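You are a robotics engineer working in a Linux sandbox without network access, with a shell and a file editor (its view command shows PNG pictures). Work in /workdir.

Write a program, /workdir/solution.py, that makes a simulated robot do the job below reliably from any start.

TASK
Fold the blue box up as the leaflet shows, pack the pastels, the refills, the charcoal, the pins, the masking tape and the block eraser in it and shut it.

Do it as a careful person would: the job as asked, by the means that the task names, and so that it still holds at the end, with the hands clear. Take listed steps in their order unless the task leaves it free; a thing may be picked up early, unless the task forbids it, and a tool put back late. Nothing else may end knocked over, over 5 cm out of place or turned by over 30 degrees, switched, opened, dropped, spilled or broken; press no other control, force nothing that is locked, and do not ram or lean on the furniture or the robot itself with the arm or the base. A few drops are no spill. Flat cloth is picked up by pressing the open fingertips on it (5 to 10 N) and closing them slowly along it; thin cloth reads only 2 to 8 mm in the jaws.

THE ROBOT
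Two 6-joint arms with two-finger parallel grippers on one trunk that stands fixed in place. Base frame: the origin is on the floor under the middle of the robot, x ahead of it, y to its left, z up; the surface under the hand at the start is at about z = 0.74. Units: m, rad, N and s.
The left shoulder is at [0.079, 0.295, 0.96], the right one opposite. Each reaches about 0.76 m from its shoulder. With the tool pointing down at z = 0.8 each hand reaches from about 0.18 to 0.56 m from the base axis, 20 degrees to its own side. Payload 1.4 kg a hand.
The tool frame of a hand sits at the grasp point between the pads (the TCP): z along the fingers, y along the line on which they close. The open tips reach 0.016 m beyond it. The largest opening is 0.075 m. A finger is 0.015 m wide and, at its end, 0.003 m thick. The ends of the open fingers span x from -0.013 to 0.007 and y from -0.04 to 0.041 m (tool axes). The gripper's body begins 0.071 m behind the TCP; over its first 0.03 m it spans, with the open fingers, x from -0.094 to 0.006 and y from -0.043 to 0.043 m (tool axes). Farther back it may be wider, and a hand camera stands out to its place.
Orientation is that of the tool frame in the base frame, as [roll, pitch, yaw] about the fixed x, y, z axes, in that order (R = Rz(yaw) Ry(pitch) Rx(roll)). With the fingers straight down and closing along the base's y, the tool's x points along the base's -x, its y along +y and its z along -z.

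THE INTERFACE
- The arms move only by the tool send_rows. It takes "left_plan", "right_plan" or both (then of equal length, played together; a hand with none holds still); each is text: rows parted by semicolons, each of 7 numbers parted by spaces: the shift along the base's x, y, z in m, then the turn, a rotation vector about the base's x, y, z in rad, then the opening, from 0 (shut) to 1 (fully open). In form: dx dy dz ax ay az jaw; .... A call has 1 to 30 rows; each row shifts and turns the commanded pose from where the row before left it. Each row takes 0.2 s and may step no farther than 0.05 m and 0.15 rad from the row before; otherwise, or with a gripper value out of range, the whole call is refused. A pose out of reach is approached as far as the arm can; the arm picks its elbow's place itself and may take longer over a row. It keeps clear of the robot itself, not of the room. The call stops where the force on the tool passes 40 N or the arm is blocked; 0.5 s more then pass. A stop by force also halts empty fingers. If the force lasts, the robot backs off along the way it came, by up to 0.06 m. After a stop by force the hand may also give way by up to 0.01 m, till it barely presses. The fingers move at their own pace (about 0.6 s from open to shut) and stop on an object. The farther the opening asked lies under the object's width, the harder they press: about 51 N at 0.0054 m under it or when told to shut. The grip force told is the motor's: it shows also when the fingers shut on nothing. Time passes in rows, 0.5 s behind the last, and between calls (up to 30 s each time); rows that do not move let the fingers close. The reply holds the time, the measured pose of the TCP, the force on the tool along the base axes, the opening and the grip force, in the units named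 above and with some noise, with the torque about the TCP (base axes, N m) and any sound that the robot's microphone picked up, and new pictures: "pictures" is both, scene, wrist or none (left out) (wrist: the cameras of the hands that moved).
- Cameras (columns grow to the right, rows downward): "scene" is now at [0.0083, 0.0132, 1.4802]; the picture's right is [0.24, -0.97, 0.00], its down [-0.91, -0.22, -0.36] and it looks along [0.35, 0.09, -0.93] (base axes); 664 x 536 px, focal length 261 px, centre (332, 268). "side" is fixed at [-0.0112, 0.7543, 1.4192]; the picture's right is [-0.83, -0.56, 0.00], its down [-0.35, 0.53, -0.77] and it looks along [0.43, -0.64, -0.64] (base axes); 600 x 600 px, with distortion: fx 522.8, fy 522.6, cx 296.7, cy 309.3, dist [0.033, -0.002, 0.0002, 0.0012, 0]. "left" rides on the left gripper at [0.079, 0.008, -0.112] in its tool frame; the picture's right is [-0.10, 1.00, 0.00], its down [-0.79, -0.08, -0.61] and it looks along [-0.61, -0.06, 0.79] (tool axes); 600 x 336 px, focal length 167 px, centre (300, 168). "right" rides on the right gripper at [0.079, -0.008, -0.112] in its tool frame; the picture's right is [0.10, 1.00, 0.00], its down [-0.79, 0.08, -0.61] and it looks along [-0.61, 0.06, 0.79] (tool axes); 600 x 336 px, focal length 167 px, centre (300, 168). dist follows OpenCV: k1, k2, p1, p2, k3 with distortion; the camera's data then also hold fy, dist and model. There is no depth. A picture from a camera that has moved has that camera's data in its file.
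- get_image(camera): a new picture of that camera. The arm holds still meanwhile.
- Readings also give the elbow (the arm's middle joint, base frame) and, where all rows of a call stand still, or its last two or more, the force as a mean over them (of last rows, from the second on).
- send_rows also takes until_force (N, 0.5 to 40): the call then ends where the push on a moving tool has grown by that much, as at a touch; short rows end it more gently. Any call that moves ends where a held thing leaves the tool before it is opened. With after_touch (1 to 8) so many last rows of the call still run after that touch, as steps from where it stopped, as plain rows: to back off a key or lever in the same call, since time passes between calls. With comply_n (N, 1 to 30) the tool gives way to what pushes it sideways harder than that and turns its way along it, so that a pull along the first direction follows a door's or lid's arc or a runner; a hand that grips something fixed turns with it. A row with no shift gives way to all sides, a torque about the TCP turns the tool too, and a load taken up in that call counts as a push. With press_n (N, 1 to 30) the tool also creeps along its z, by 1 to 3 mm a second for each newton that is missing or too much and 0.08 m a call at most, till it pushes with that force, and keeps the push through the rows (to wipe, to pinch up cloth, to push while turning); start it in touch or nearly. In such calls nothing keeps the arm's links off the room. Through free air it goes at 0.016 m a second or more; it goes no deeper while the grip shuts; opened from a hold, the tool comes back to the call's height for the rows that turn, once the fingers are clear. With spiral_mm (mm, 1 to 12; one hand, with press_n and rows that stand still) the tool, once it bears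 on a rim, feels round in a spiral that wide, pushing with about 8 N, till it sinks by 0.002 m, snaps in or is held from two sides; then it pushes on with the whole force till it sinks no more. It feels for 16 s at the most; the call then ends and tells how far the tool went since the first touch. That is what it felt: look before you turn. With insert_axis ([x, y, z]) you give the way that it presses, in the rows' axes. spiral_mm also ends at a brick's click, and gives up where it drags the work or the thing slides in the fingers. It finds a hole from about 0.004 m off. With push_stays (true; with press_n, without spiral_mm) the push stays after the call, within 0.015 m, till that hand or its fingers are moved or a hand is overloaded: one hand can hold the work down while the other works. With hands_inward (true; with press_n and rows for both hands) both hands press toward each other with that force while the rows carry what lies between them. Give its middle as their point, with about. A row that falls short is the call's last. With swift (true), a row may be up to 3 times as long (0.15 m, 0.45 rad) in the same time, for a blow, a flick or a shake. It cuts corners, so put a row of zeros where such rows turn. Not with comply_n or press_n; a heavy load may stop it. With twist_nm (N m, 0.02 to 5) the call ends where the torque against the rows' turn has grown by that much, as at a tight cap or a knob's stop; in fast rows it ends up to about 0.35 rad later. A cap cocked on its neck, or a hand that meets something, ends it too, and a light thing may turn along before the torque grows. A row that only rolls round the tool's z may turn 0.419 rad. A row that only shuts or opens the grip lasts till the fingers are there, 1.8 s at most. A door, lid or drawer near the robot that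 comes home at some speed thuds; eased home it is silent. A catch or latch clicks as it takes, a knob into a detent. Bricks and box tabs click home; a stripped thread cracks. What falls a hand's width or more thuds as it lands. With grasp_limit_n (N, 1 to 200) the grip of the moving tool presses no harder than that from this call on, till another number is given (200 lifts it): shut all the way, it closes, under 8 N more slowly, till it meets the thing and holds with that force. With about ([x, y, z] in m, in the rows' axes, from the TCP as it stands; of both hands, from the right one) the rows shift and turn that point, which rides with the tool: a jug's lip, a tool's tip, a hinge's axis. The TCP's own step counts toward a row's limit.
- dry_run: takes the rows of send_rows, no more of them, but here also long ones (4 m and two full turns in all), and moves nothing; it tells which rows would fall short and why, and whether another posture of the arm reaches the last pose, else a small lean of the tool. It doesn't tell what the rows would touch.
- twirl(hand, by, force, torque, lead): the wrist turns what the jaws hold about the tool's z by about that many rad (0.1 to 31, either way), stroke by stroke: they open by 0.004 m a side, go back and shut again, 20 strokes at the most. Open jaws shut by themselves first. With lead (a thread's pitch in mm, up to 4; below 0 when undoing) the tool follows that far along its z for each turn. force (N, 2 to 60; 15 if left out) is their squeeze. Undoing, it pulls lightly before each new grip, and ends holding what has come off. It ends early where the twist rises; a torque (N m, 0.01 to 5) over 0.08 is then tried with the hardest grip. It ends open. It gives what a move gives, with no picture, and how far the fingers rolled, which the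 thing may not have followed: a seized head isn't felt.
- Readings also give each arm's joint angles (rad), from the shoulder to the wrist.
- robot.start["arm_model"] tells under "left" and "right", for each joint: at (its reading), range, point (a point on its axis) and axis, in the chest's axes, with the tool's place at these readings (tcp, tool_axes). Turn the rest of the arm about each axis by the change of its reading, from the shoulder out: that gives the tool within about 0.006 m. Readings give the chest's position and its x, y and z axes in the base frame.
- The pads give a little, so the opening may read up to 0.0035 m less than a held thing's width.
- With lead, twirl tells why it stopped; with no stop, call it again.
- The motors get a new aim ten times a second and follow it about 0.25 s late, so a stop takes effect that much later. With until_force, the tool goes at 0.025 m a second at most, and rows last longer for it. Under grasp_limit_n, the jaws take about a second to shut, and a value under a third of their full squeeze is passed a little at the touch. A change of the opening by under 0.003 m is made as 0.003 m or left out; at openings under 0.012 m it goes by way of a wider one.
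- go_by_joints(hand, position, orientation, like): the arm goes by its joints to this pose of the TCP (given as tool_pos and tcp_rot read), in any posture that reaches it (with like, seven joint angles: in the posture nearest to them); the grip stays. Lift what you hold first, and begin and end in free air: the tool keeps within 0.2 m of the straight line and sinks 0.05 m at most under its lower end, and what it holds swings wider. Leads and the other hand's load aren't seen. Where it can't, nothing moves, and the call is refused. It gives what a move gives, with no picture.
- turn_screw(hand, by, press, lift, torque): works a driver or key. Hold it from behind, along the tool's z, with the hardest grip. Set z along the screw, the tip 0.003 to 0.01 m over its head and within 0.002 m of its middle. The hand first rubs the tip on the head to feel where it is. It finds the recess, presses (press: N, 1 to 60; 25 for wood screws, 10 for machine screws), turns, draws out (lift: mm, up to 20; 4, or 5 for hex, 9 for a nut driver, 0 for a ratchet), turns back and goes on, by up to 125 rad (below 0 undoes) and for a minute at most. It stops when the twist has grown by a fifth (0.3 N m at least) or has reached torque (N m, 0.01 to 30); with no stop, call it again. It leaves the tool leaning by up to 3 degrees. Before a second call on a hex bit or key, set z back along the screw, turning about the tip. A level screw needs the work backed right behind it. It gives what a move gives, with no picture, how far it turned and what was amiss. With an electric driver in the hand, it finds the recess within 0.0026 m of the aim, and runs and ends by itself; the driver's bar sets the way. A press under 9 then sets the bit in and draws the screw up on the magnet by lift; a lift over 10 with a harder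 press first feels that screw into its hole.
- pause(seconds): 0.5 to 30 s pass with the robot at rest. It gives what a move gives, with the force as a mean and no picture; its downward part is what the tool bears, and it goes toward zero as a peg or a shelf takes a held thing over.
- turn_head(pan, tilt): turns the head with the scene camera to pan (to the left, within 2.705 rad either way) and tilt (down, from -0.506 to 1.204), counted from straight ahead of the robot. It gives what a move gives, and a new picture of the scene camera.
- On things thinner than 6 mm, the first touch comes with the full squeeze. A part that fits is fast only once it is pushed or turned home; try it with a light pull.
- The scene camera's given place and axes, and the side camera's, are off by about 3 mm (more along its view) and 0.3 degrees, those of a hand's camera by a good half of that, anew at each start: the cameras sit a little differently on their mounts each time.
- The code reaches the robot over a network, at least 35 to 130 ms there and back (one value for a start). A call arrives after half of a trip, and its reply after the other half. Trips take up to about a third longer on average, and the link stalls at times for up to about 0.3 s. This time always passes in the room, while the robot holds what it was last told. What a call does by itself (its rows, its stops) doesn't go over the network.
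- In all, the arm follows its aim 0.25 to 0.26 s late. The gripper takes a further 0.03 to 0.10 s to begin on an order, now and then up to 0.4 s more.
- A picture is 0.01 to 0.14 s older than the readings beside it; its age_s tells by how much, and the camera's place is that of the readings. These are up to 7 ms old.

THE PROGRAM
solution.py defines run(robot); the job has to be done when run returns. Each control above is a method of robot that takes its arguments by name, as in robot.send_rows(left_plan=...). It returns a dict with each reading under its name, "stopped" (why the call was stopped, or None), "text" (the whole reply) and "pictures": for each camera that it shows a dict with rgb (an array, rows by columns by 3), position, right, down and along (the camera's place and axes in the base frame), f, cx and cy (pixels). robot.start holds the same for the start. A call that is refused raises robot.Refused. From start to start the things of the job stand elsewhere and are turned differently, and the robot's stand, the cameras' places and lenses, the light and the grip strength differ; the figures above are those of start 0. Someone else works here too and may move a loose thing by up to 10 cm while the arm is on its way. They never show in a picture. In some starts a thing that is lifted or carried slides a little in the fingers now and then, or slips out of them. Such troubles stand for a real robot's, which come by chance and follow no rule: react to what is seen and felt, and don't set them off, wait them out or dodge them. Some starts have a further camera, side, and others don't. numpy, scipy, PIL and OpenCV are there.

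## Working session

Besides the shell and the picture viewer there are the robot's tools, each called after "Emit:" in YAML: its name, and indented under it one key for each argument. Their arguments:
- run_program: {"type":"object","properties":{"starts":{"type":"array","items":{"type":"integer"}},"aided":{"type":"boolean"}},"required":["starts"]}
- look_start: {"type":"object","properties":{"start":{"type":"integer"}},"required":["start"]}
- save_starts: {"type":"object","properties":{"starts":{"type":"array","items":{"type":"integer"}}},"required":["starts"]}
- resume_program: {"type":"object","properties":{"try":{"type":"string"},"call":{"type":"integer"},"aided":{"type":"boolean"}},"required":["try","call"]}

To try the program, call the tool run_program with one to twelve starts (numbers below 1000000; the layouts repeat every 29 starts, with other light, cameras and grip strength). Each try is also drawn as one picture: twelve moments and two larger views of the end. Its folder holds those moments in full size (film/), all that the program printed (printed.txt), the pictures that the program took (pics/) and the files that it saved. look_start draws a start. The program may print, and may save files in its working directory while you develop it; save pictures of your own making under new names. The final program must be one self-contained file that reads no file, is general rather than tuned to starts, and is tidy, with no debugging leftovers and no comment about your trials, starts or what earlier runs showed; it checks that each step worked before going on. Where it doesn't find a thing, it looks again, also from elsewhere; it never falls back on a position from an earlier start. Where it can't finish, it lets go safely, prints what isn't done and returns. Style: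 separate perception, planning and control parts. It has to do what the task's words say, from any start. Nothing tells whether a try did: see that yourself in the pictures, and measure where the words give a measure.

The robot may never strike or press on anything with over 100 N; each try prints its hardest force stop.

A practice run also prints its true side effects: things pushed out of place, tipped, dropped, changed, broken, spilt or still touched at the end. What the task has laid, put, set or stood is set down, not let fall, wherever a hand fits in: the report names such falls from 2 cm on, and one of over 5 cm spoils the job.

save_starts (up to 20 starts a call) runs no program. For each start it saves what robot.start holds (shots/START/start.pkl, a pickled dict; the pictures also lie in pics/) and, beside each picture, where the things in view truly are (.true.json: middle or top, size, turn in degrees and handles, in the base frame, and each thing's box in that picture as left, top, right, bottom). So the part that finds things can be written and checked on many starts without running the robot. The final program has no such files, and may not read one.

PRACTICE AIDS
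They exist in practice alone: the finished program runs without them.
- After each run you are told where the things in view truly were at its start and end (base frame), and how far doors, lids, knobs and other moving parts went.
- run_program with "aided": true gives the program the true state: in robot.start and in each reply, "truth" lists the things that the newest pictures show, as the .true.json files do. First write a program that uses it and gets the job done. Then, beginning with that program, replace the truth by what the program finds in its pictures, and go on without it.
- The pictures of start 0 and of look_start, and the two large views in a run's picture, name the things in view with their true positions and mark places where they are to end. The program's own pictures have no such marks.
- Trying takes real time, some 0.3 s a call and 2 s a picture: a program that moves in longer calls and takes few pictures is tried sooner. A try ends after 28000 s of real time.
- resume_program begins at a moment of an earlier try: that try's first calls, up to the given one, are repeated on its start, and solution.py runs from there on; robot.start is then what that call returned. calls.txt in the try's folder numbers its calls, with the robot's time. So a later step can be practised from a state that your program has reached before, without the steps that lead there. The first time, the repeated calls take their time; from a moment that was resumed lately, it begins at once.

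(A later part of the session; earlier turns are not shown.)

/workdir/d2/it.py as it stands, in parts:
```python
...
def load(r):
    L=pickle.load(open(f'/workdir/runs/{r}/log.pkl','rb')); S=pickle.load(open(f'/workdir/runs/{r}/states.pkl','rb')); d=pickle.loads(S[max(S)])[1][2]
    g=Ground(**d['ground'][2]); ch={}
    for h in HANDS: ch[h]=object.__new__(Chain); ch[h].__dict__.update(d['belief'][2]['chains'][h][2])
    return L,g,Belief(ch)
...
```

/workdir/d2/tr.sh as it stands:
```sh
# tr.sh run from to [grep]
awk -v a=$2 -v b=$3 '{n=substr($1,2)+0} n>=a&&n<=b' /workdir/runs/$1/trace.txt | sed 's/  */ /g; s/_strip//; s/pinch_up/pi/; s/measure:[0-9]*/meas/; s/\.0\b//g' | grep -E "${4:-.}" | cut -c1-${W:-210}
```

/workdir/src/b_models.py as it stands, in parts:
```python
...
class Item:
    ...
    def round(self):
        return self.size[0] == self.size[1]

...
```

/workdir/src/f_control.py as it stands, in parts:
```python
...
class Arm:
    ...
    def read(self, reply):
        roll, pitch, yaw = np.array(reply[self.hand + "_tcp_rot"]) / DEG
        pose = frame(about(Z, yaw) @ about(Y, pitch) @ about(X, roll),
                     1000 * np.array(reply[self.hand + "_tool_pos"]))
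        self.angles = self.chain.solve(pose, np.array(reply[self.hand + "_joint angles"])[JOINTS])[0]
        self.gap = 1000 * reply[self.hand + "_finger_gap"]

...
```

```bash
cd /workdir; W=230 bash d2/tr.sh 138_start271 725 850 '.' | head -50; sed -n 1,200p runs/138_start242/calls.txt | head -3; awk '$1>=724 && $1<=740' runs/138_start242/calls.txt | cut -c1-200
```

```text
#726 see meas l 193/208 box 377,-74,-1 (err -3,5.2,0.5) fw=88/87 s1.00
#726 => @723 <lambda> () box 377,-74,-1 (err -3,5.2,0.5) fw=88/87
#726 STEP 21 check the contents
#728 see look_inside:2579 l 172/178 box 376,-78,-0 (err -4.5,1.1,1) !top=93/87 
#728 item l pastels 332,-57,742 y0 in -44,21 y0 true 334,-57,742 y-1 t0
#728 item l refills 423,-92,742 y0 in 47,-14 y0 true 424,-94,743 y0 t0
#728 item l charcoal 334,-103,742 y2 in -42,-25 y2 true 337,-103,743 y0 t0
#728 item l pins 437,-50,742 y0 in 61,28 y0 true 439,-53,742 y-100 t0
#728 item l masking tape 396,-37,742 y0 in 20,41 y0 true 398,-39,743 y-61 t0
#728 item l block eraser 420,-116,742 y0 in 44,-38 y0 true 420,-116,743 y1 t0
#728 STEP 22 raise the back wall
#730 see meas l 197/204 box 374,-76,-1 (err -6.1,3,0.5) !top=92/87 nbe=89/89 s1.00
#730 => @728 <lambda> () box 374,-76,-1 (err -6.1,3,0.5) !top=92/87 nbe=89/89
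#733 see meas r 179/185 box 376,-75,-1 (err -3.9,3.5,0.2) !top=92/87 fbe=88/89 s0.75
#733 => @730 <lambda> () box 376,-75,-1 (err -3.9,3.5,0.2) !top=92/87 fbe=88/89
#733 LidLift room 20 hand=left cost=0 tilt=25 
#735 see hold_front_wall:2836 r 236/241 box 376,-76,-0 (err -4.3,3.3,0.8) !top=92/87 !nfe=84/90 !ffe=84/90 
#740 see lift_lid:2846 l 242/302 box 377,-76,-1 (err -2.7,4,0.5) !top=97/86 !nfe=84/90 !ffe=84/90 
#752 see meas l 392/405 box 373,-75,1 (err -4.2,4.2,0.8) bac=14/14 lid=-0/-0 s0.97 s0.97
#752 => @733 lift_lid () box 373,-75,1 (err -4.2,4.2,0.8) bac=14/14 lid=-0/-0
#752 LidPush room 20 hand=left cost=0 tilt=25 
#755 see hold_front_wall:2836 r 252/258 box 374,-74,1 (err -3.3,4.9,1.1) !top=97/85 !nfe=83/90 !ffe=83/90 
#761 see push_lid_up:2858 l 65/70 box 371,-75,1 (err -5.6,3.1,0.7) !top=98/85 !nfe=83/90 !ffe=83/90 
#771 see meas l 325/352 box 372,-74,1 (err -4.9,4.6,1) bac=39/41 lid=2/0 s1.00 s1.00
#771 => @752 push_lid_up () box 372,-74,1 (err -4.9,4.6,1) bac=39/41 lid=2/0
#771 STEP 23 shut the lid
#771 LidClose room 20 hand=left cost=0 tilt=0 
#774 see hold_front_wall:2836 r 174/178 box 374,-76,1 (err -2.9,3,1) !top=97/84 !nfe=84/90 !ffe=84/90 
#780 see close_lid:2868 l 90/96 box 374,-80,1 (err -4.2,-0,1) !top=98/84 !inn=91/97 !nfe=84/90 !ffe=84/90 
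#788 see close_lid:2876 r 226/270 box 372,-76,2 (err -3.8,7.8,1) !top=97/82 !inn=91/97 lid=61/59 s0.84
#797 see meas r 72/125 box 376,-82,4 (err -3.2,28.8,0.5) !top=98/82 !inn=90/97 bac=43/49 lid=70/34 s0.34 s0.34
#800 see meas r+l 90/331 box 376,-82,4 (err 0.8,62.8,-7.5) bac=90/72 lid=20/43 !fla=88/59 s0.11 s0.16
#803 see meas s 301/342 box 373,-140,13 (err -3.3,4.5,0.5) !top=98/82 !inn=90/97 bac=55 lid=27 !nfe=81/90 s0.96 s0.95
#805 see meas r 215/262 box 372,-142,13 (err -3.9,3,0.7) bac=75/49 lid=2/34 s0.66 s0.63
#805 => @771 close_lid () box 372,-142,13 (err -3.9,3,0.7) bac=75/49 lid=2/34
#805 LidClose room -99 None 
#805 TROUBLE Trouble the arms have no room for it
#807 see meas r 303/309 box 371,-143,12 (err -5.3,1.9,0.5) bac=50/49 lid=34/34 s0.99 s0.99
#807 => @805 close_lid () box 371,-143,12 (err -5.3,1.9,0.5) bac=50/49 lid=34/34
#807 LidClose room 20 hand=left cost=0 tilt=0 -> 375,-75,0 by WallGrip
#809 see slide:2658 r 148/153 box 373,-141,13 (err -2.7,3.7,1) !top=98/82 !inn=90/97 !nfe=81/90 
#816 see slide:2666 r 189/198 box 371,-77,0 (err -6.7,3.5,0.2) !top=98/80 !inn=90/98 !nfe=81/90 
#819 see look_at_pads:2544 s 393/433 box 375,-75,0 (err -3.1,4.9,0.4) !top=97/80 !inn=91/98 !nfe=81/90 
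#819 pads +4,+8,+0 +0,-4,+0 room 88 [('felt pad', [0.441, 0.4], -68), ('cork pad', [0.495, -0.307], -93)]
#819 LidClose room 20 hand=left cost=0 tilt=0 
#821 see hold_front_wall:2836 r 175/179 box 376,-74,0 (err -2.1,5.8,0.3) !top=97/80 !inn=91/98 !nfe=83/90 
#827 see close_lid:2868 l 164/164 box 375,-76,0 (err -2.4,2.2,1.3) !top=97/80 !inn=91/100 !nfe=83/90 
#836 see close_lid:2876 r 215/257 box 374,-70,-0 (err -3.2,5.6,0.7) !top=97/79 !inn=91/100 !bac=85/90 lid=66/60 !fla=65/59 s0.89
#847 see meas r 88/101 box 378,-82,0 (err -2,6.7,0.4) !top=96/79 !inn=93/100 bac=39/49 lid=62/38 !nfe=82/90 s0.97 s0.96
#847 => @807 close_lid () box 378,-82,0 (err -2,6.7,0.4) !top=96/79 !inn=93/100 bac=39/49 lid=62/38 !nfe=82/90
1 3.5 s send_rows
2 4.7 s turn_head
3 4.9 s get_image
724 1581.2 s get_image
725 1582.9 s send_rows
726 1583.9 s send_rows
727 1585.0 s send_rows
728 1587.8 s send_rows
729 1591.1 s send_rows
730 1592.8 s send_rows
731 1594.4 s send_rows
732 1594.5 s get_image
733 1596.0 s send_rows
734 1597.0 s send_rows
735 1598.1 s send_rows
736 1600.8 s send_rows
737 1602.8 s send_rows
738 1603.9 s send_rows
739 1608.5 s send_rows
740 1614.8 s send_rows
```

View /workdir/tmp/w.png

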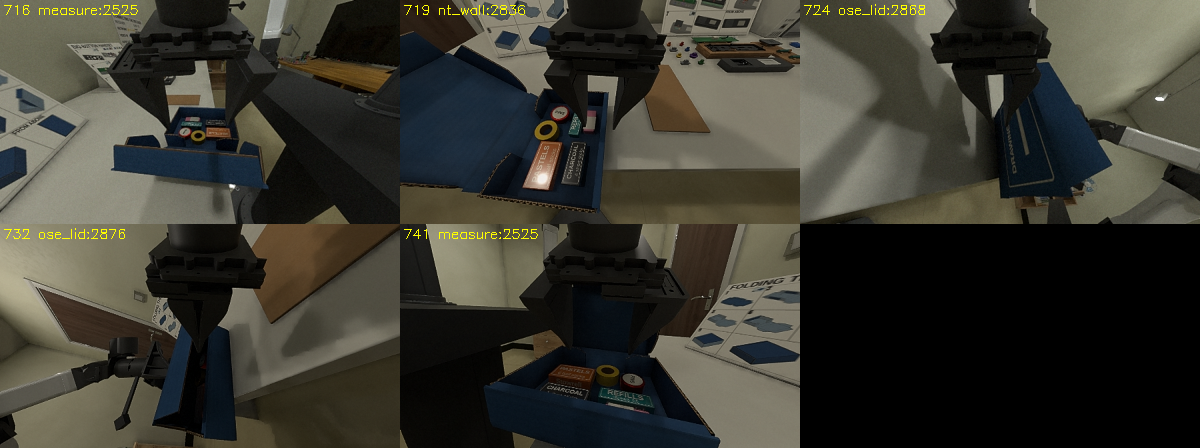

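```bash
cd /workdir; for s in 246 275 304 262 264; do echo == $s; n=$(grep 'STEP 23' runs/138_start$s/trace.txt | sed 's/#\([0-9]*\).*/\1/'); W=200 bash d2/tr.sh 138_start$s $n 2000 'see (hold_f|close)|=>|HEARD|STOP|TROU' | head -12; done; ls runs | tail -30
```

```text
== 246
#964 => @948 push_lid_up () box 408,-82,1 (err -4.3,-1.6,0.6) bac=35/38 lid=4/0
#967 see hold_front_wall:2836 r 250/259 box 407,-83,1 (err -5.4,-2.6,0.7) !nfe=84/90 !ffe=84/90 
#973 see close_lid:2868 l 55/55 box 409,-83,1 (err -2.3,-2.3,0.7) !nfe=84/90 !ffe=84/90 
#983 see close_lid:2876 r 159/215 box 409,-81,-0 (err -5.1,1.7,-0.2) !top=92/86 lid=68/65 s0.57
#995 => @964 close_lid () box 412,-86,-0 (err -1.4,-2.2,-0) !top=92/86 bac=90 lid=93/95 !nfe=83/90 !nbe=82/90
#1007 => @995 press_home (-52, 10, 51) box 409,-83,0 (err -4,0.9,0.5) !top=92/86 lid=102/95
#1019 => @1007 press_home (-67, 24, 58) box 411,-83,0 (err -2.4,1,0.1) lid=97/93
== 275
#782 => @766 push_lid_up () box 366,-33,-9 (err -9.7,-3,0.3) bac=36/38 lid=2/0
#785 see hold_front_wall:2836 r 225/233 box 368,-34,-9 (err -8,-3.9,0.4) !top=97/84 !nfe=81/90 !ffe=84/90 
#790 see close_lid:2868 l 65/65 box 369,-39,-8 (err -7.3,-8.6,1) !top=97/84 !inn=92/97 !nfe=81/90 !ffe=84/90 
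#797 see close_lid:2876 r 172/223 box 366,-40,-8 (err -8.9,1.4,-0.1) !top=97/82 !inn=91/97 lid=68/65 s0.56
#809 => @782 close_lid () box 365,-52,-8 (err -8.7,-6,-0.3) !top=96/82 bac=88/87 lid=91/93
#822 => @809 press_home (-52, 10, 51) box 367,-49,-8 (err -7.5,-2.7,0.2) !top=96/82 lid=94/95
#834 => @822 press_home (-67, 24, 58) box 366,-49,-8 (err -8,-1.7,-0.2) lid=95/93
== 304
#800 => @783 push_lid_up () box 398,-60,0 (err -5.7,-1.7,0.5) bac=36/38 lid=3/0
#803 see hold_front_wall:2836 r 173/178 box 398,-62,1 (err -5.8,-3.6,0.6) !nfe=83/90 
#808 see close_lid:2868 l 47/50 box 400,-62,1 (err -3.9,-3.1,0.7) !nfe=83/90 
#816 see close_lid:2876 r 164/209 box 401,-62,0 (err -5.5,-0.6,0.3) lid=70/66 s0.58
#825 => @800 close_lid () box 401,-62,1 (err -5.5,-0.2,0.7) bac=89 lid=92/94 !nfe=83/90
#837 => @825 press_home (-52, 10, 51) box 401,-62,1 (err -4.6,-0.2,0.7) lid=90/95
#848 => @837 press_home (-67, 24, 58) box 400,-62,1 (err -5.9,-0.3,0.7) !top=83/91 lid=97/93
== 262
#883 => @867 push_lid_up () box 355,-75,1 (err -5.6,-0.4,-0.3) bac=35/35 lid=21/20
#886 see hold_front_wall:2836 r 201/208 box 356,-77,1 (err -5.4,-1.8,-0.1) !top=92/80 !inn=93/100 !nfe=82/90 !ffe=85/90 
#891 see close_lid:2868 l 78/81 box 355,-79,0 (err -4.7,-2.9,-0.8) !top=92/80 !inn=93/101 !nfe=82/90 !ffe=85/90 
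#900 see close_lid:2876 r 165/217 box 357,-76,-0 (err -5.2,2.3,-0.3) !top=92/79 !inn=93/100 lid=69/66 s0.59
#909 => @883 close_lid () box 357,-82,-0 (err -5,-4.2,-0.3) !top=92/79 !inn=93/100 bac=93 lid=90/93 !nfe=83/90
#920 => @909 press_home (-52, 10, 51) box 358,-78,-0 (err -4.5,-0.2,-0.3) !top=92/79 !inn=93/100 lid=86/95
#931 => @920 press_home (-67, 24, 58) box 357,-78,-0 (err -4.6,-0.3,-0.5) lid=85/93
== 264
#632 => @616 push_lid_up () box 362,-82,-1 (err -1.2,-2.4,-0.3) bac=36/39 lid=3/0
#635 see hold_front_wall:2836 r 187/191 box 363,-83,-1 (err 0.1,-2.5,-0) !top=99/86 !nfe=83/90 !ffe=84/90 
#640 see close_lid:2868 l 79/80 box 364,-87,-1 (err 0.2,-5.6,-0) !top=99/86 !nfe=83/90 !ffe=84/90 
#649 see close_lid:2876 r 187/236 box 366,-85,-2 (err -1.2,2.1,0.3) !top=99/84 !inn=89/96 lid=68/65 s0.60
#658 => @632 close_lid () box 367,-87,-1 (err -0.4,-0.1,0.7) !top=98/84 !inn=90/96 bac=96 lid=88/95 !nfe=84/90
#669 => @658 press_home (-52, 10, 51) box 367,-88,-1 (err 0.2,-0.6,0.7) !top=99/84 !inn=90/96 lid=97/95
#681 => @669 press_home (-67, 24, 58) box 365,-87,-2 (err -1.7,0.1,0.4) !top=99/91 lid=99/93
135_start236
135_start237
135_start238
135_start239
135_start240
135_start241
136_start242
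136_start243
136_start244
136_start245
136_start246
136_start247
136_start248
136_start249
136_start250
136_start251
136_start252
136_start253
137_start233
137_start242
137_start245
137_start246
138_start242
138_start246
138_start262
138_start264
138_start271
138_start274
138_start275
138_start304
```

```bash
cd /workdir; grep -n "class LidWay" -B2 -A40 src/e_planning.py | sed -n 1,50p; grep -n "def lid_point" -A14 src/*.py; grep -n "def lid_ways" -A8 src/*.py; grep -n "def lookouts" -A42 src/e_planning.py
```

```text
407-
408-@dataclass
409:class LidWay(Way):
410-    """The left hand works on the lid, from behind; the right hand holds the front wall."""
411-    back: float
412-    lid: float
413-    flap: float
414-    tilt: float
415-    MIDDLE, LID = -5, PANELS["lid"].depth
416-
417-    def holding(self, height=27, gap=0, force=(0, 0), moment=0):
418-        """The moment presses the back of the floor on the table."""
419-        return hand_at([self.MIDDLE, -70.8, height], gap=gap, force=np.r_[0, force], moment=-moment * X)
420-
421-    def partner_keys(self):
422-        return [self.holding(HOVER + 12, 35)] + [self.holding()] * (len(self.keys()) - 1)
423-
424-
425-@dataclass
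426-class LidLift(LidWay):
427-    """Takes the flap and lifts the lid with the back wall, pulling the two into line."""
428-
429-    def pose(self, back, down=21, gap=0, lift=0):
430-        rise = back - self.back
431-        flap = self.flap - min(0.5 * rise, 15)
432-        point = lid_point(back, self.lid, self.LID + min(0.3 * rise, 8) * (lift > 0), flap, down)
433-        return hand_at(np.r_[self.MIDDLE, point], 0, self.tilt, back + self.lid + flap - 90, gap,
434-                       np.r_[0, lift * direction(back + 90)])
435-
436-    def keys(self):
437-        return [self.pose(self.back, 75, 30), self.pose(self.back), self.pose(25), self.pose(50),
438-                self.pose(24, 65, 30)]
439-
440-
441-@dataclass
442-class LidPush(LidWay):
443-    """Pushes the lifted lid up from below till the back wall stands."""
444-
445-    def pose(self, back, off=0, push=0):
446-        slope = max(back, 48)
447-        point = lid_point(back, self.lid, self.LID, out=CARD / 2) - 22 * direction(slope) + (off, 0)
448-        return hand_at(np.r_[self.MIDDLE, point], 0, self.tilt, -58, 0,
449-                       np.r_[0, push * direction(back + 90)], [0, -3, TIP[2]])
src/e_planning.py:401:def lid_point(back, lid, along, flap=0, down=0, out=0):
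src/e_planning.py-402-    """(v, z) so far along the lid, then down the flap, then off the outer face."""
src/e_planning.py-403-    return (np.array([PANELS["back"].hinge[1], CARD / 2]) + 47.1 * direction(back)
src/e_planning.py-404-            + along * direction(back + lid) + down * direction(back + lid + flap)
src/e_planning.py-405-            + out * direction(back + lid + flap - 90))
src/e_planning.py-406-
src/e_planning.py-407-
src/e_planning.py-408-@dataclass
src/e_planning.py-409-class LidWay(Way):
src/e_planning.py-410-    """The left hand works on the lid, from behind; the right hand holds the front wall."""
src/e_planning.py-411-    back: float
src/e_planning.py-412-    lid: float
src/e_planning.py-413-    flap: float
src/e_planning.py-414-    tilt: float
src/e_planning.py-415-    MIDDLE, LID = -5, PANELS["lid"].depth
src/e_planning.py:606:def lid_ways(kind, angles, tilts):
src/e_planning.py-607-    return [kind("left", abs(tilt - tilts[0]) / 2, angles["back"], angles["lid"], angles["flap"], tilt)
src/e_planning.py-608-            for tilt in tilts]
src/e_planning.py-609-
src/e_planning.py-610-
src/e_planning.py-611-def pinches(name, angles):
src/e_planning.py-612-    """A rolled hand comes low, so it had better lean away from the panels that stand."""
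src/e_planning.py-613-    stride, found = PANELS[name].width / 4 if name in SIDES else 15, slabs([angles])
src/e_planning.py-614-    ways = [Pinch(hand, 2 * abs(k) + 44 - roll, name, max(angles[name], 0), k * stride, sense, roll)
977:    def lookouts(self, names, cameras):
978-        """For each hand that can: (worth, hand, waypoint) from which the creases' angles show best."""
979-        columns = [3 + CREASES.index(name) for name in names]
980-        carried = np.flatnonzero(CARRIED[MARK_PANEL][:, np.array(columns) - 3].any(1))
981-        target = mark_places(self.box, carried)[0].mean(0)
982-        found, to_box, results = slabs([self.box.angles]), invert(self.box.pose), []
983-        for hand, (camera, free) in cameras.items():
984-            chain = self.chains[hand]
985-            choices = lattice((-50, -25, 0, 25, 50), (0, 20, 40), (45, 85))
986-            points = [hand_at(target, chain.bearing(target) + turn, tilt, gap=OPEN, at=(12, 0, TIP[2] + off))
987-                      for turn, tilt, off in choices]
988-            points = [w.shifted(z=max(0, TABLE + HOVER - apply(w.pose, TIP)[2])) for w in points]
989-            poses = poses_of(points)[0]
990-            usable = ((self._reach(hand, poses, OPEN)[0] > 12)
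991-                      & (off_card(apply(to_box @ poses, hand_points(OPEN)), found) > 20))
992-            ranked = []
993-            for waypoint in itertools.compress(points, usable):
994-                seeing = replace(camera, pose=waypoint.pose @ camera.pose)
995-                marks = visible_marks(seeing, free, self.box)
996-                slopes = mark_slopes(seeing, self.box, marks.index, marks.normal)[2][:, columns]
997-                ranked.append((np.log((slopes ** 2).sum(0) + 0.01).mean(), hand, waypoint))
998-            results += [max(ranked, key=lambda entry: entry[0])] if ranked else []
999-        return sorted(results, key=lambda entry: -entry[0])
1000-
```

```bash
cd /workdir; cat > tmp/tt.py <<'E'
import sys,pickle,re
for run in sys.argv[1:]:
    L=pickle.load(open('runs/%s/log.pkl'%run,'rb')); n0=int(re.search(r'#(\d+) STEP 23',open('runs/%s/trace.txt'%run).read())[1])
    print(run); k=0
    for r in L:
        if r['n']>=n0 and k<9:
            k+=1; t=r['truth']; g=lambda n:('%3.0f'%t['blue box '+n]['now']) if 'blue box '+n in t else '  -'
            b=t.get('blue box')
            print(' ',r['n'],r['name'][0],r['tag'][:14].ljust(14),*(a+'='+g(n) for a,n in (('bk','back wall'),('lid','lid'),('fl','lid flap'),('lw','left lid wing'),('rw','right lid wing'),('ls','left side'),('rs','right side'),('fr','front wall'),('lbe','left back ear'),('rbe','right back ear'))), b and [round(1e3*x) for x in b['centre']], b and b['yaw'])
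E
python3 tmp/tt.py 138_start242 138_start271 138_start275 138_start262 138_start264; sed -n '/^def locate_box/,/^def /p' src/c_perception.py; sed -n '/^def observe_box/,/^def /p' src/c_perception.py
```

```text
138_start242
  716 l measure:2525   bk= 41 lid=  0 fl= 60 lw= 88 rw= 89 ls= 89 rs=  - fr=  - lbe= 90 rbe= 90 [348, -64, 741] -6.0
  719 r hold_front_wal bk=  - lid=  - fl=  - lw=  - rw=  - ls= 89 rs= 89 fr= 89 lbe= 90 rbe=  - [348, -64, 741] -6.0
  724 l close_lid:2868 bk=  - lid=  0 fl= 60 lw= 88 rw=  - ls=  - rs=  - fr= 90 lbe=  - rbe=  - [348, -65, 741] -6.0
  732 r close_lid:2876 bk= 90 lid= 63 fl= 60 lw=  - rw=  - ls=  - rs=  - fr= 89 lbe= 90 rbe= 90 [349, -69, 741] -6.0
  741 r measure:2525   bk=  - lid= 42 fl=  - lw=  - rw=  - ls= 89 rs= 89 fr= 89 lbe=  - rbe=  - [350, -71, 741] -6.0
  743 r hold_front_wal bk=  - lid=  - fl=  - lw=  - rw=  - ls= 89 rs= 89 fr= 89 lbe= 90 rbe=  - [350, -71, 741] -6.0
  749 l close_lid:2868 bk=  - lid= 41 fl=  - lw=  - rw=  - ls= 89 rs= 89 fr= 90 lbe=  - rbe=  - [350, -72, 742] -6.0
  758 r close_lid:2876 bk= 90 lid= 63 fl= 58 lw=  - rw=  - ls=  - rs=  - fr= 89 lbe= 91 rbe= 91 [346, -74, 741] 0.0
  767 r measure:2525   bk=  - lid= 42 fl=  - lw=  - rw=  - ls= 89 rs= 89 fr= 89 lbe=  - rbe=  - [346, -77, 741] 0.0
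138_start271
  771 l measure:2525   bk= 41 lid=  0 fl= 61 lw= 85 rw= 86 ls= 89 rs=  - fr=  - lbe= 90 rbe= 90 [377, -79, 741] 0.0
  774 r hold_front_wal bk=  - lid=  - fl=  - lw=  - rw=  - ls= 89 rs= 89 fr= 89 lbe= 90 rbe=  - [377, -79, 741] 0.0
  780 l close_lid:2868 bk=  - lid=  0 fl= 61 lw= 85 rw=  - ls=  - rs=  - fr= 90 lbe=  - rbe=  - [378, -80, 741] 0.0
  788 r close_lid:2876 bk= 90 lid= 59 fl= 61 lw=  - rw=  - ls=  - rs=  - fr= 89 lbe= 90 rbe= 90 [376, -84, 741] 1.0
  797 r measure:2525   bk= 49 lid= 34 fl=  - lw=  - rw=  - ls= 89 rs=  - fr= 89 lbe= 90 rbe= 90 [379, -111, 741] 4.0
  800 l measure:2525   bk= 72 lid= 43 fl= 59 lw= 86 rw= 86 ls= 89 rs=  - fr=  - lbe= 90 rbe= 90 [375, -145, 741] 12.0
  803 s head_views:248 bk=  - lid=  - fl=  - lw=  - rw=  - ls= 89 rs=  - fr= 89 lbe=  - rbe=  - [376, -145, 741] 12.0
  805 r measure:2525   bk= 49 lid= 34 fl= 59 lw= 86 rw= 86 ls=  - rs= 89 fr=  - lbe= 90 rbe= 90 [376, -145, 741] 12.0
  807 r measure:2525   bk= 49 lid= 34 fl= 59 lw= 86 rw= 86 ls=  - rs= 89 fr=  - lbe= 90 rbe= 90 [376, -145, 741] 12.0
138_start275
  782 l measure:2525   bk= 38 lid=  0 fl= 60 lw= 88 rw= 90 ls=  - rs= 89 fr=  - lbe= 90 rbe= 89 [376, -30, 741] -9.0
  785 r hold_front_wal bk=  - lid=  - fl=  - lw=  - rw=  - ls= 89 rs= 89 fr= 89 lbe= 90 rbe=  - [376, -30, 741] -9.0
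  790 l close_lid:2868 bk=  - lid=  0 fl= 60 lw=  - rw=  - ls= 89 rs=  - fr= 90 lbe=  - rbe=  - [376, -30, 741] -9.0
  797 r close_lid:2876 bk= 90 lid= 65 fl= 60 lw=  - rw=  - ls=  - rs=  - fr= 89 lbe= 90 rbe= 90 [375, -41, 741] -8.0
  806 r measure:2525   bk=  - lid= 93 fl= 86 lw=  - rw= 90 ls=  - rs=  - fr= 89 lbe=  - rbe=  - [374, -46, 741] -8.0
  809 l measure:2525   bk= 87 lid= 93 fl=  - lw= 88 rw= 90 ls= 89 rs=  - fr=  - lbe= 89 rbe= 89 [374, -46, 741] -8.0
  812 r press_home:282 bk=  - lid= 93 fl= 86 lw=  - rw= 90 ls=  - rs=  - fr= 89 lbe=  - rbe=  - [374, -46, 741] -8.0
  822 r measure:2525   bk=  - lid= 95 fl= 85 lw= 88 rw=  - ls= 90 rs=  - fr=  - lbe= 89 rbe=  - [374, -46, 741] -8.0
  824 r press_home:282 bk=  - lid= 95 fl= 85 lw=  - rw= 90 ls=  - rs=  - fr= 89 lbe=  - rbe=  - [374, -46, 741] -8.0
138_start262
  883 l measure:2525   bk= 35 lid= 20 fl= 55 lw= 89 rw= 89 ls= 89 rs=  - fr=  - lbe= 90 rbe= 89 [361, -75, 741] 1.0
  886 r hold_front_wal bk=  - lid=  - fl=  - lw=  - rw=  - ls= 89 rs= 89 fr= 90 lbe= 90 rbe=  - [361, -75, 741] 1.0
  891 l close_lid:2868 bk=  - lid= 20 fl= 55 lw=  - rw=  - ls= 89 rs=  - fr= 90 lbe=  - rbe=  - [360, -76, 741] 1.0
  900 r close_lid:2876 bk= 90 lid= 66 fl= 56 lw=  - rw=  - ls=  - rs=  - fr= 90 lbe= 90 rbe= 90 [362, -78, 741] 0.0
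  909 r measure:2525   bk=  - lid= 93 fl= 86 lw= 88 rw=  - ls=  - rs=  - fr= 90 lbe=  - rbe=  - [362, -78, 741] 0.0
  911 r press_home:282 bk=  - lid= 93 fl= 86 lw= 88 rw=  - ls=  - rs=  - fr= 90 lbe=  - rbe=  - [362, -78, 741] 0.0
  920 r measure:2525   bk=  - lid= 95 fl= 85 lw= 88 rw=  - ls=  - rs=  - fr= 90 lbe=  - rbe=  - [362, -78, 741] 0.0
  922 r press_home:282 bk=  - lid= 95 fl= 85 lw= 88 rw=  - ls=  - rs=  - fr= 90 lbe=  - rbe=  - [362, -78, 741] 0.0
  931 r measure:2525   bk=  - lid= 93 fl= 87 lw= 88 rw=  - ls=  - rs=  - fr= 89 lbe=  - rbe=  - [362, -78, 741] 0.0
138_start264
  632 l measure:2525   bk= 39 lid=  0 fl= 59 lw= 88 rw= 89 ls= 89 rs=  - fr=  - lbe= 90 rbe= 89 [363, -80, 741] -1.0
  635 r hold_front_wal bk=  - lid=  - fl=  - lw=  - rw=  - ls= 89 rs= 89 fr= 89 lbe= 90 rbe=  - [363, -80, 741] -1.0
  640 l close_lid:2868 bk=  - lid=  0 fl= 59 lw=  - rw=  - ls= 89 rs=  - fr= 90 lbe=  - rbe=  - [364, -81, 741] -1.0
  649 r close_lid:2876 bk= 90 lid= 65 fl= 59 lw=  - rw=  - ls=  - rs=  - fr= 89 lbe= 90 rbe= 90 [367, -87, 741] -2.0
  658 r measure:2525   bk=  - lid= 95 fl= 85 lw= 88 rw=  - ls=  - rs=  - fr= 89 lbe=  - rbe=  - [367, -87, 741] -2.0
  660 r press_home:282 bk=  - lid= 95 fl= 85 lw= 88 rw=  - ls=  - rs=  - fr= 89 lbe=  - rbe=  - [367, -87, 741] -2.0
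  669 r measure:2525   bk=  - lid= 95 fl= 84 lw= 88 rw=  - ls= 90 rs=  - fr= 89 lbe=  - rbe=  - [367, -87, 741] -2.0
  671 r press_home:282 bk=  - lid= 95 fl= 84 lw= 88 rw=  - ls=  - rs=  - fr= 89 lbe=  - rbe=  - [367, -87, 741] -2.0
  681 l measure:2525   bk= 87 lid= 93 fl= 86 lw= 88 rw=  - ls= 90 rs=  - fr=  - lbe= 89 rbe=  - [367, -87, 741] -2.0
def locate_box(view, shapes, yaws):
    """Of the boxes that are folded like these and have these yaws, the one that best covers the blue."""
    seen = from_above((2 * view.blue - 1) * view.free, view.camera, MAP_X, MAP_Y, TABLE)
    span = MAP_STEP * np.arange(-85, 86)
    seen = np.pad(seen, len(span) // 2)
    found = []
    for box, yaw in itertools.product(shapes, yaws):
        drawn = render(view.camera, replace(box, yaw=yaw), 1)[0]
        drawn = from_above(drawn, view.camera, box.x + span, box.y + span, TABLE)
        rim = cv2.dilate(drawn, np.ones((9, 9), np.uint8)) - drawn
        score = cv2.matchTemplate(seen, drawn - 0.5 * rim, cv2.TM_CCORR)
        row, column = np.unravel_index(score.argmax(), score.shape)
        found.append((score.max(), drawn.sum(), box.placed(MAP_X[row], MAP_Y[column], yaw)))
    score, area, box = max(found, key=lambda entry: entry[0])
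    return box if score > 0.3 * area else None


# ---- the fingertips in a hand's own picture ------------------------------------------

FINGER_SIGHTS = np.array([[3, 40.6, 13.9], [3, -39.9, 13.9]])  # where open fingers look 6 px wide


def finger_sight(view, guess):
def observe_box(belief, views, ranges=None, reaches=(14, 7, 3)):
    """Fit the box to the views; creases with a range are searched for.  A good fit is kept."""
    ranges = ranges or {}
    _, mean, cover = belief.prior(views)
    fit = fit_box(views, mean, cover, mean, reaches, without=ranges)
    if ranges:
        angles = likeliest_angles(views, fit, ranges)
        belief.expect_angles(angles, 8)
        _, mean, cover = belief.prior(views)
        for name, angle in angles.items():
            fit.values[CREASES.index(name) - len(CREASES)] = angle
    fit = fit_box(views, mean, cover, fit.values, (6, 3, 2) if ranges else (2,))
    if fit.support() > 0.55:
        belief.absorb(views, fit)
    return fit


def locate_box(view, shapes, yaws):
```

```bash
cd /workdir; W=200 bash d2/tr.sh 138_start274 240 300 '.' | head -40; grep -n "def arrange" -A75 src/e_planning.py | head -120
```

```text
#245 see meas l 163/172 box 351,-104,0 (err -1.9,-1,0.1) nbe=90/91 !fbe=-0/-6 s0.86
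#245 => @227 turn_ear ('near back ear', 157) box 351,-104,0 (err -1.9,-1,0.1) nbe=90/91 !fbe=-0/-6
#245 STEP 7 turn in the far back ear
#245 EarTurn far back ear room 15 hand=left cost=0 first=0 peak=157 hold -50,-100 
#248 see prepare:2686 r 187/204 box 350,-104,-0 (err -2.9,-1.3,-0.2) 
#250 touch prepare:2686 r -3.6 -> -0.9 mount [ 0.2 -0.4 0.9] F 30
#251 STOP prepare:2686 stopped in row 2 (right hand): the force on the tool passed its limit at 43 N (the readings are from
#251 TROUBLE Trouble stopped in row 2 (right hand): the force on the tool passed its limit at 43 N (t
#255 see meas l 139/170 box 355,-104,0 (err -0.8,0.5,-0.7) fbe=103/-6 s0.24
#258 see meas l+r 319/326 box 355,-104,0 (err -1.4,0.1,-0.6) fbe=-6/-6 s0.95
#258 => @245 turn_ear ('far back ear', 157) box 355,-104,0 (err -1.4,0.1,-0.6) fbe=-6/-6
#258 EarTurn far back ear room 13 hand=left cost=0 first=0 peak=157 hold -50,-100 
#260 see prepare:2686 r 205/219 box 354,-104,0 (err -2.5,-0.5,-0.9) 
#262 touch prepare:2686 r -3.4 -> -0.9 mount [ 0.2 -0.4 1.2] F 30
#263 STOP prepare:2686 stopped in row 2 (right hand): the force on the tool passed its limit at 48 N (the readings are from
#263 TROUBLE Trouble stopped in row 2 (right hand): the force on the tool passed its limit at 48 N (t
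#267 see meas l 151/182 box 358,-105,1 (err -1.1,-0.9,-0) fbe=117/-6 s0.41
#270 see meas l+r 292/303 box 357,-105,1 (err -1.8,-1.1,-0.3) fbe=-6/-6 s0.93
#270 => @258 turn_ear ('far back ear', 157) box 357,-105,1 (err -1.8,-1.1,-0.3) fbe=-6/-6
#270 EarTurn far back ear room 16 hand=left cost=3 first=0 peak=157 hold -50,-100 -> 345,-105,0 by WallGrip
#272 see slide:2658 r 165/175 box 356,-103,1 (err -3.1,0.8,-0.1) 
#278 see slide:2666 r 198/207 box 345,-105,0 (err -3.1,0.9,0.2) 
#281 see look_at_pads:2544 s 332/339 box 347,-106,0 (err -1.4,0.4,0.2) 
#281 pads -4,+0,+0 -4,-4,+0 room 14 [('cork pad', [0.356, -0.379], -91), ('felt pad', [0.387, 0.266], 90)]
#281 EarTurn far back ear room 16 hand=left cost=3 first=0 peak=157 hold -50,-100 
#283 see prepare:2686 r 188/208 box 345,-105,0 (err -2.9,1.1,0.2) 
#285 STOP prepare:2686 stopped in row 4 (right hand): the force on the tool passed its limit at 45 N (the readings are from
#285 TROUBLE Trouble stopped in row 4 (right hand): the force on the tool passed its limit at 45 N (t
#289 see meas l 148/181 box 348,-105,0 (err -0.3,-0.5,0.3) fbe=100/-6 s0.24
#292 see meas l+r 287/307 box 347,-106,0 (err -1,-0.6,0.1) fbe=-6/-6 s0.86
#292 => @270 turn_ear ('far back ear', 157) box 347,-106,0 (err -1,-0.6,0.1) fbe=-6/-6
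#292 EarTurn far back ear room 16 hand=left cost=1 first=0 peak=157 hold -50,-100 
#294 see prepare:2686 r 178/205 box 344,-105,0 (err -3.8,-0.4,0) 
#297 STOP prepare:2686 stopped in row 4 (right hand): the force on the tool passed its limit at 42 N (the readings are from
#297 TROUBLE Trouble stopped in row 4 (right hand): the force on the tool passed its limit at 42 N (t
768:    def arrange(self, ways, shapes=(), spots=(), press=0, moves=0):
769-        """The best of these ways, with a hold on one of the spots if there are any.
770-
771-        The more often the box has been moved for it, the less room will do.
772-        """
773-        best = self._best([self.box], [None], [0], ways, shapes, spots, press)
774-        if best.room - self._hazard(ways[0], self.box.pose[None])[0] >= (12, 7, 3, -np.inf)[moves]:
775-            return best
776-        moved = self._best(*self._places(), ways, shapes, spots, press)
777-        return max(best, moved, key=lambda plan: plan.score)
778-
779-    def _best(self, boxes, grips, costs, ways, shapes, spots, press):
780-        best = Plan()
781-        if not boxes:
782-            return best
783-        places = np.array([box.pose for box in boxes])
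784-        rooms, balls = zip(*(self._room_of(way, places) for way in ways))
785-        rooms = np.minimum(rooms, AMPLE)
786-        charges = np.add.outer([way.cost for way in ways], costs + self._hazard(ways[0], places))
787-        holds = self._holds(spots, press, shapes) if len(spots) else None
788-        reached = {}
789-        for flat in np.argsort(charges - rooms, axis=None)[:400]:
790-            w, p = np.unravel_index(flat, rooms.shape)
791-            room, hold, charge = rooms[w, p], None, charges[w, p]
792-            if room - charge <= best.score:
793-                break
794-            if holds:
795-                key = (OTHER[ways[w].hand], p)
796-                if key not in reached:
797-                    reached[key] = self._reach_holds(key[0], places[p], holds, shapes)
798-                own, own_balls, index = reached[key]
799-                if not len(index):
800-                    continue
801-                own = np.minimum(own, apart(own_balls[:, None], balls[w][p]).min(1) - 12).clip(None, room)
802-                choice = np.argmax(own - holds[1][index])
803-                room, hold, charge = own[choice], holds[0][index[choice]], charge + holds[1][index[choice]]
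804-            if room - charge > best.score:
805-                best = Plan(room - charge, room, boxes[p], ways[w], hold, grips[p])
806-        return best
807-
808-    @cached_property
809-    def _outline(self):
810-        """Points of the box that are low enough to meet other things."""
811-        points = mark_places(self.box.placed(0, 0, 0), np.arange(0, len(MARK_PANEL), 3))[0] - TABLE * Z
812-        return points[points[:, 2] < 24]
813-
814-    def _hazard(self, way, places):
815-        """By how much the box or a finger would push other things, or the box stand out over the table's edge."""
816-        ends = places @ frame(origin=way.drift())
817-        push = 4 - self.ground.room(apply(ends, self._outline)).min(1)
818-        catch = 20 - self.ground.room(apply(places, way.brinks())).min(1, initial=20)
819-        return push.clip(0) + catch + (self.ground.edge + 40 - ends[:, 0, 3]).clip(0)
820-
821-    def _room_of(self, way, places):
822-        poses, gaps = poses_of(way.keys())
823-        room, balls = self._reach(way.hand, places[:, None] @ poses, gaps)
824-        if way.partner_keys():
825-            others, other_gaps = poses_of(way.partner_keys())
826-            other, other_balls = self._reach(OTHER[way.hand], places[:, None] @ others, other_gaps)
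827-            room = np.min([room, other, apart(balls, other_balls) - 6], axis=0)
828-        room = room.min(1)
829-        points = np.vstack([apply(pose, finger_points(gap, side, (0, 20)))
830-                            for pose, gap in zip(poses, gaps) for side in (1, -1)])
831-        for low, spare in ((points[points[:, 2] < 8], 8), (points[points[:, 2] < 26], 24)):
832-            room = np.minimum(room, self.ground.room(apply(places, low)).min(1, initial=AMPLE) + spare)
833-        footing, brinks = (apply(places, points)[..., 0] - self.ground.edge
834-                           for points in (way.footing(), way.brinks()))
835-        return np.c_[room, 1.5 * np.c_[footing, abs(brinks)] - 6].min(1), balls
836-
837-    @staticmethod
838-    def _holds(spots, press, shapes):
839-        """Waypoints that press on the spots, what each costs, and its room among the panels."""
840-        choices = lattice(range(len(spots)), range(-140, 141, 14), (0, 12, 22, 32, 42, 51))
841-        holds = [hand_at(np.r_[spots[int(k)], CARD], yaw, tilt, 0, 15, -press * Z, TIP_CORNER)
842-                 for k, yaw, tilt in choices]
843-        room = 2 * off_card(apply(poses_of(holds)[0], hand_points(15)), slabs(shapes)) + 4
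```

```bash
cd /workdir; grep -n "touch" d2/hooks.py | cut -c1-400; cat runs/138_*/trace.txt runs/137_*/trace.txt | grep 'touch prepare' | awk '{print $NF, $5}' | sort -n | awk '{a[NR]=$0} END{for(i=1;i<=20;i++) print a[int(NR*i/20)]; print NR}' | tr '\n' ';'; echo; grep -h -B4 -A3 'touch prepare.* F \(2[3-9]\|3.\)' runs/13[0-8]_*/trace.txt | grep -E 'touch|hold -?[0-9]|FORCE|STOP' | cut -c1-150 | head -50; sed -n 843,862p src/e_planning.py; grep -n "def absorb_touch" -A16 src/*.py
```

```text
133:_abt=Belief.absorb_touch
134:def absorb_touch(s,hand,angles,at,height):
135:    a=apply(s.tool_pose(hand,angles),at)[2]-height; _abt(s,hand,angles,at,height); _say('  touch',_where(),hand[0],'%.1f -> %.1f'%(a,apply(s.tool_pose(hand,angles),at)[2]-height),'mount',s.mean[s.PARTS[hand]][-6:-3].round(1),'F %.0f'%_S['F'][hand][2])
136:Belief.absorb_touch=absorb_touch
5 2.5;7 -0.1;8 -0.4;8 -0.6;8 1.3;9 -0.3;9 -0.5;9 -1.4;10 -0.2;10 -1.6;11 -0.1;11 -1.3;11 0.2;12 -0.3;12 0.2;13 -1.1;14 -0.8;15 -3.4;17 -1.0;30 -3.6;104;
#207 EarTurn far back ear room 20 hand=right cost=3 first=24 peak=157  hold -50,220 
#212   touch prepare:2583 l -2.0 -> -0.5 mount [ 0.5 -0.2  0.8] F 31
#219 EarTurn far back ear room 20 hand=right cost=3 first=24 peak=157  hold -50,220 
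#225 FORCE prepare:2585 {'left': [-5.8, 9.0, 31.5], 'right': [1.3, -0.4, -0.9]}
#225   touch prepare:2585 l -2.0 -> -0.5 mount [-1.7  2.3  1.8] F 32
#188 EarTurn far back ear room 18 hand=left cost=0 first=0 peak=157  hold -50,-100 
#193   touch prepare:2585 r -2.7 -> -0.7 mount [-1.3 -1.3 -0.3] F 26
#194   touch prepare:2585 r -1.9 -> -0.5 mount [-1.3 -1.3 -0.3] F 30
#400 EarTurn far back ear room 20 hand=left cost=0 first=0 peak=157  hold -50,-100 
#405   touch prepare:2686 r -2.3 -> -0.6 mount [ 1.   3.  -0.5] F 30
#245 EarTurn far back ear room 15 hand=left cost=0 first=0 peak=157  hold -50,-100 
#250   touch prepare:2686 r -3.6 -> -0.9 mount [ 0.2 -0.4  0.9] F 30
#251 STOP prepare:2686 stopped in row 2 (right hand): the force on the tool passed its limit at 43 N (the readings are from
#258 EarTurn far back ear room 13 hand=left cost=0 first=0 peak=157  hold -50,-100 
#262   touch prepare:2686 r -3.4 -> -0.9 mount [ 0.2 -0.4  1.2] F 30
#263 STOP prepare:2686 stopped in row 2 (right hand): the force on the tool passed its limit at 48 N (the readings are from
        room = 2 * off_card(apply(poses_of(holds)[0], hand_points(15)), slabs(shapes)) + 4
        keep = room > 8
        return list(itertools.compress(holds, keep)), (choices @ [0.4, 0, 0.05])[keep], room[keep]

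    def _reach_holds(self, hand, place, holds, shapes):
        poses = poses_of(holds[0])[0]
        room, balls = self._reach(hand, place @ poses, 15)
        index = np.flatnonzero((room > 4) & (apply(place @ poses, TIP)[:, 0] > self.ground.edge + 15))
        if not len(index):
            return room[index], balls[index], index
        above = self._reach(hand, frame(origin=HOVER * Z) @ place @ poses[index], 15)[0]
        links = off_card(apply(invert(place), balls[index, 8:]), slabs(shapes), RADII[8:])
        body = apply(place @ poses[index], HAND_BODY)
        rooms = [room[index], holds[2][index], above + 6, 2 * links + 4, off_trunk(balls[index]) - 5,
                 self.ground.clearance(body).min(1) - 4, body[..., 2].min(1) - TABLE + 12]
        return np.min(rooms, axis=0), balls[index], index

    def _places(self):
        """Where the box can be slid to: the boxes, the grips for it, and what each costs."""
        here = np.array([self.box.x, self.box.y, self.box.yaw])
src/c_perception.py:131:    def absorb_touch(self, hand, angles, at, height):
src/c_perception.py-132-        """Take in the height that a point of the tool has at these readings."""
src/c_perception.py-133-        pose, lift = self.tool_pose(hand, angles), self.PARTS[hand].start + 32
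src/c_perception.py-134-        link = np.zeros((1, len(self.mean)))
src/c_perception.py-135-        link[0, self.PARTS[hand]] = np.r_[Z, np.cross(pose[:3, :3] @ at, Z)] @ self._effects(hand, angles)
src/c_perception.py-136-        self.cover[lift, lift] += 1.5 ** 2
src/c_perception.py-137-        self._update(link, link @ self.mean + height - apply(pose, at)[2], 1.0)
src/c_perception.py-138-
src/c_perception.py-139-
src/c_perception.py-140-def as_box(values):
src/c_perception.py-141-    return Box(*values[:3], dict(zip(CREASES, values[3:])))
src/c_perception.py-142-
src/c_perception.py-143-
src/c_perception.py-144-@dataclass
src/c_perception.py-145-class Camera:
src/c_perception.py-146-    pose: np.ndarray
src/c_perception.py-147-    focal: float
```

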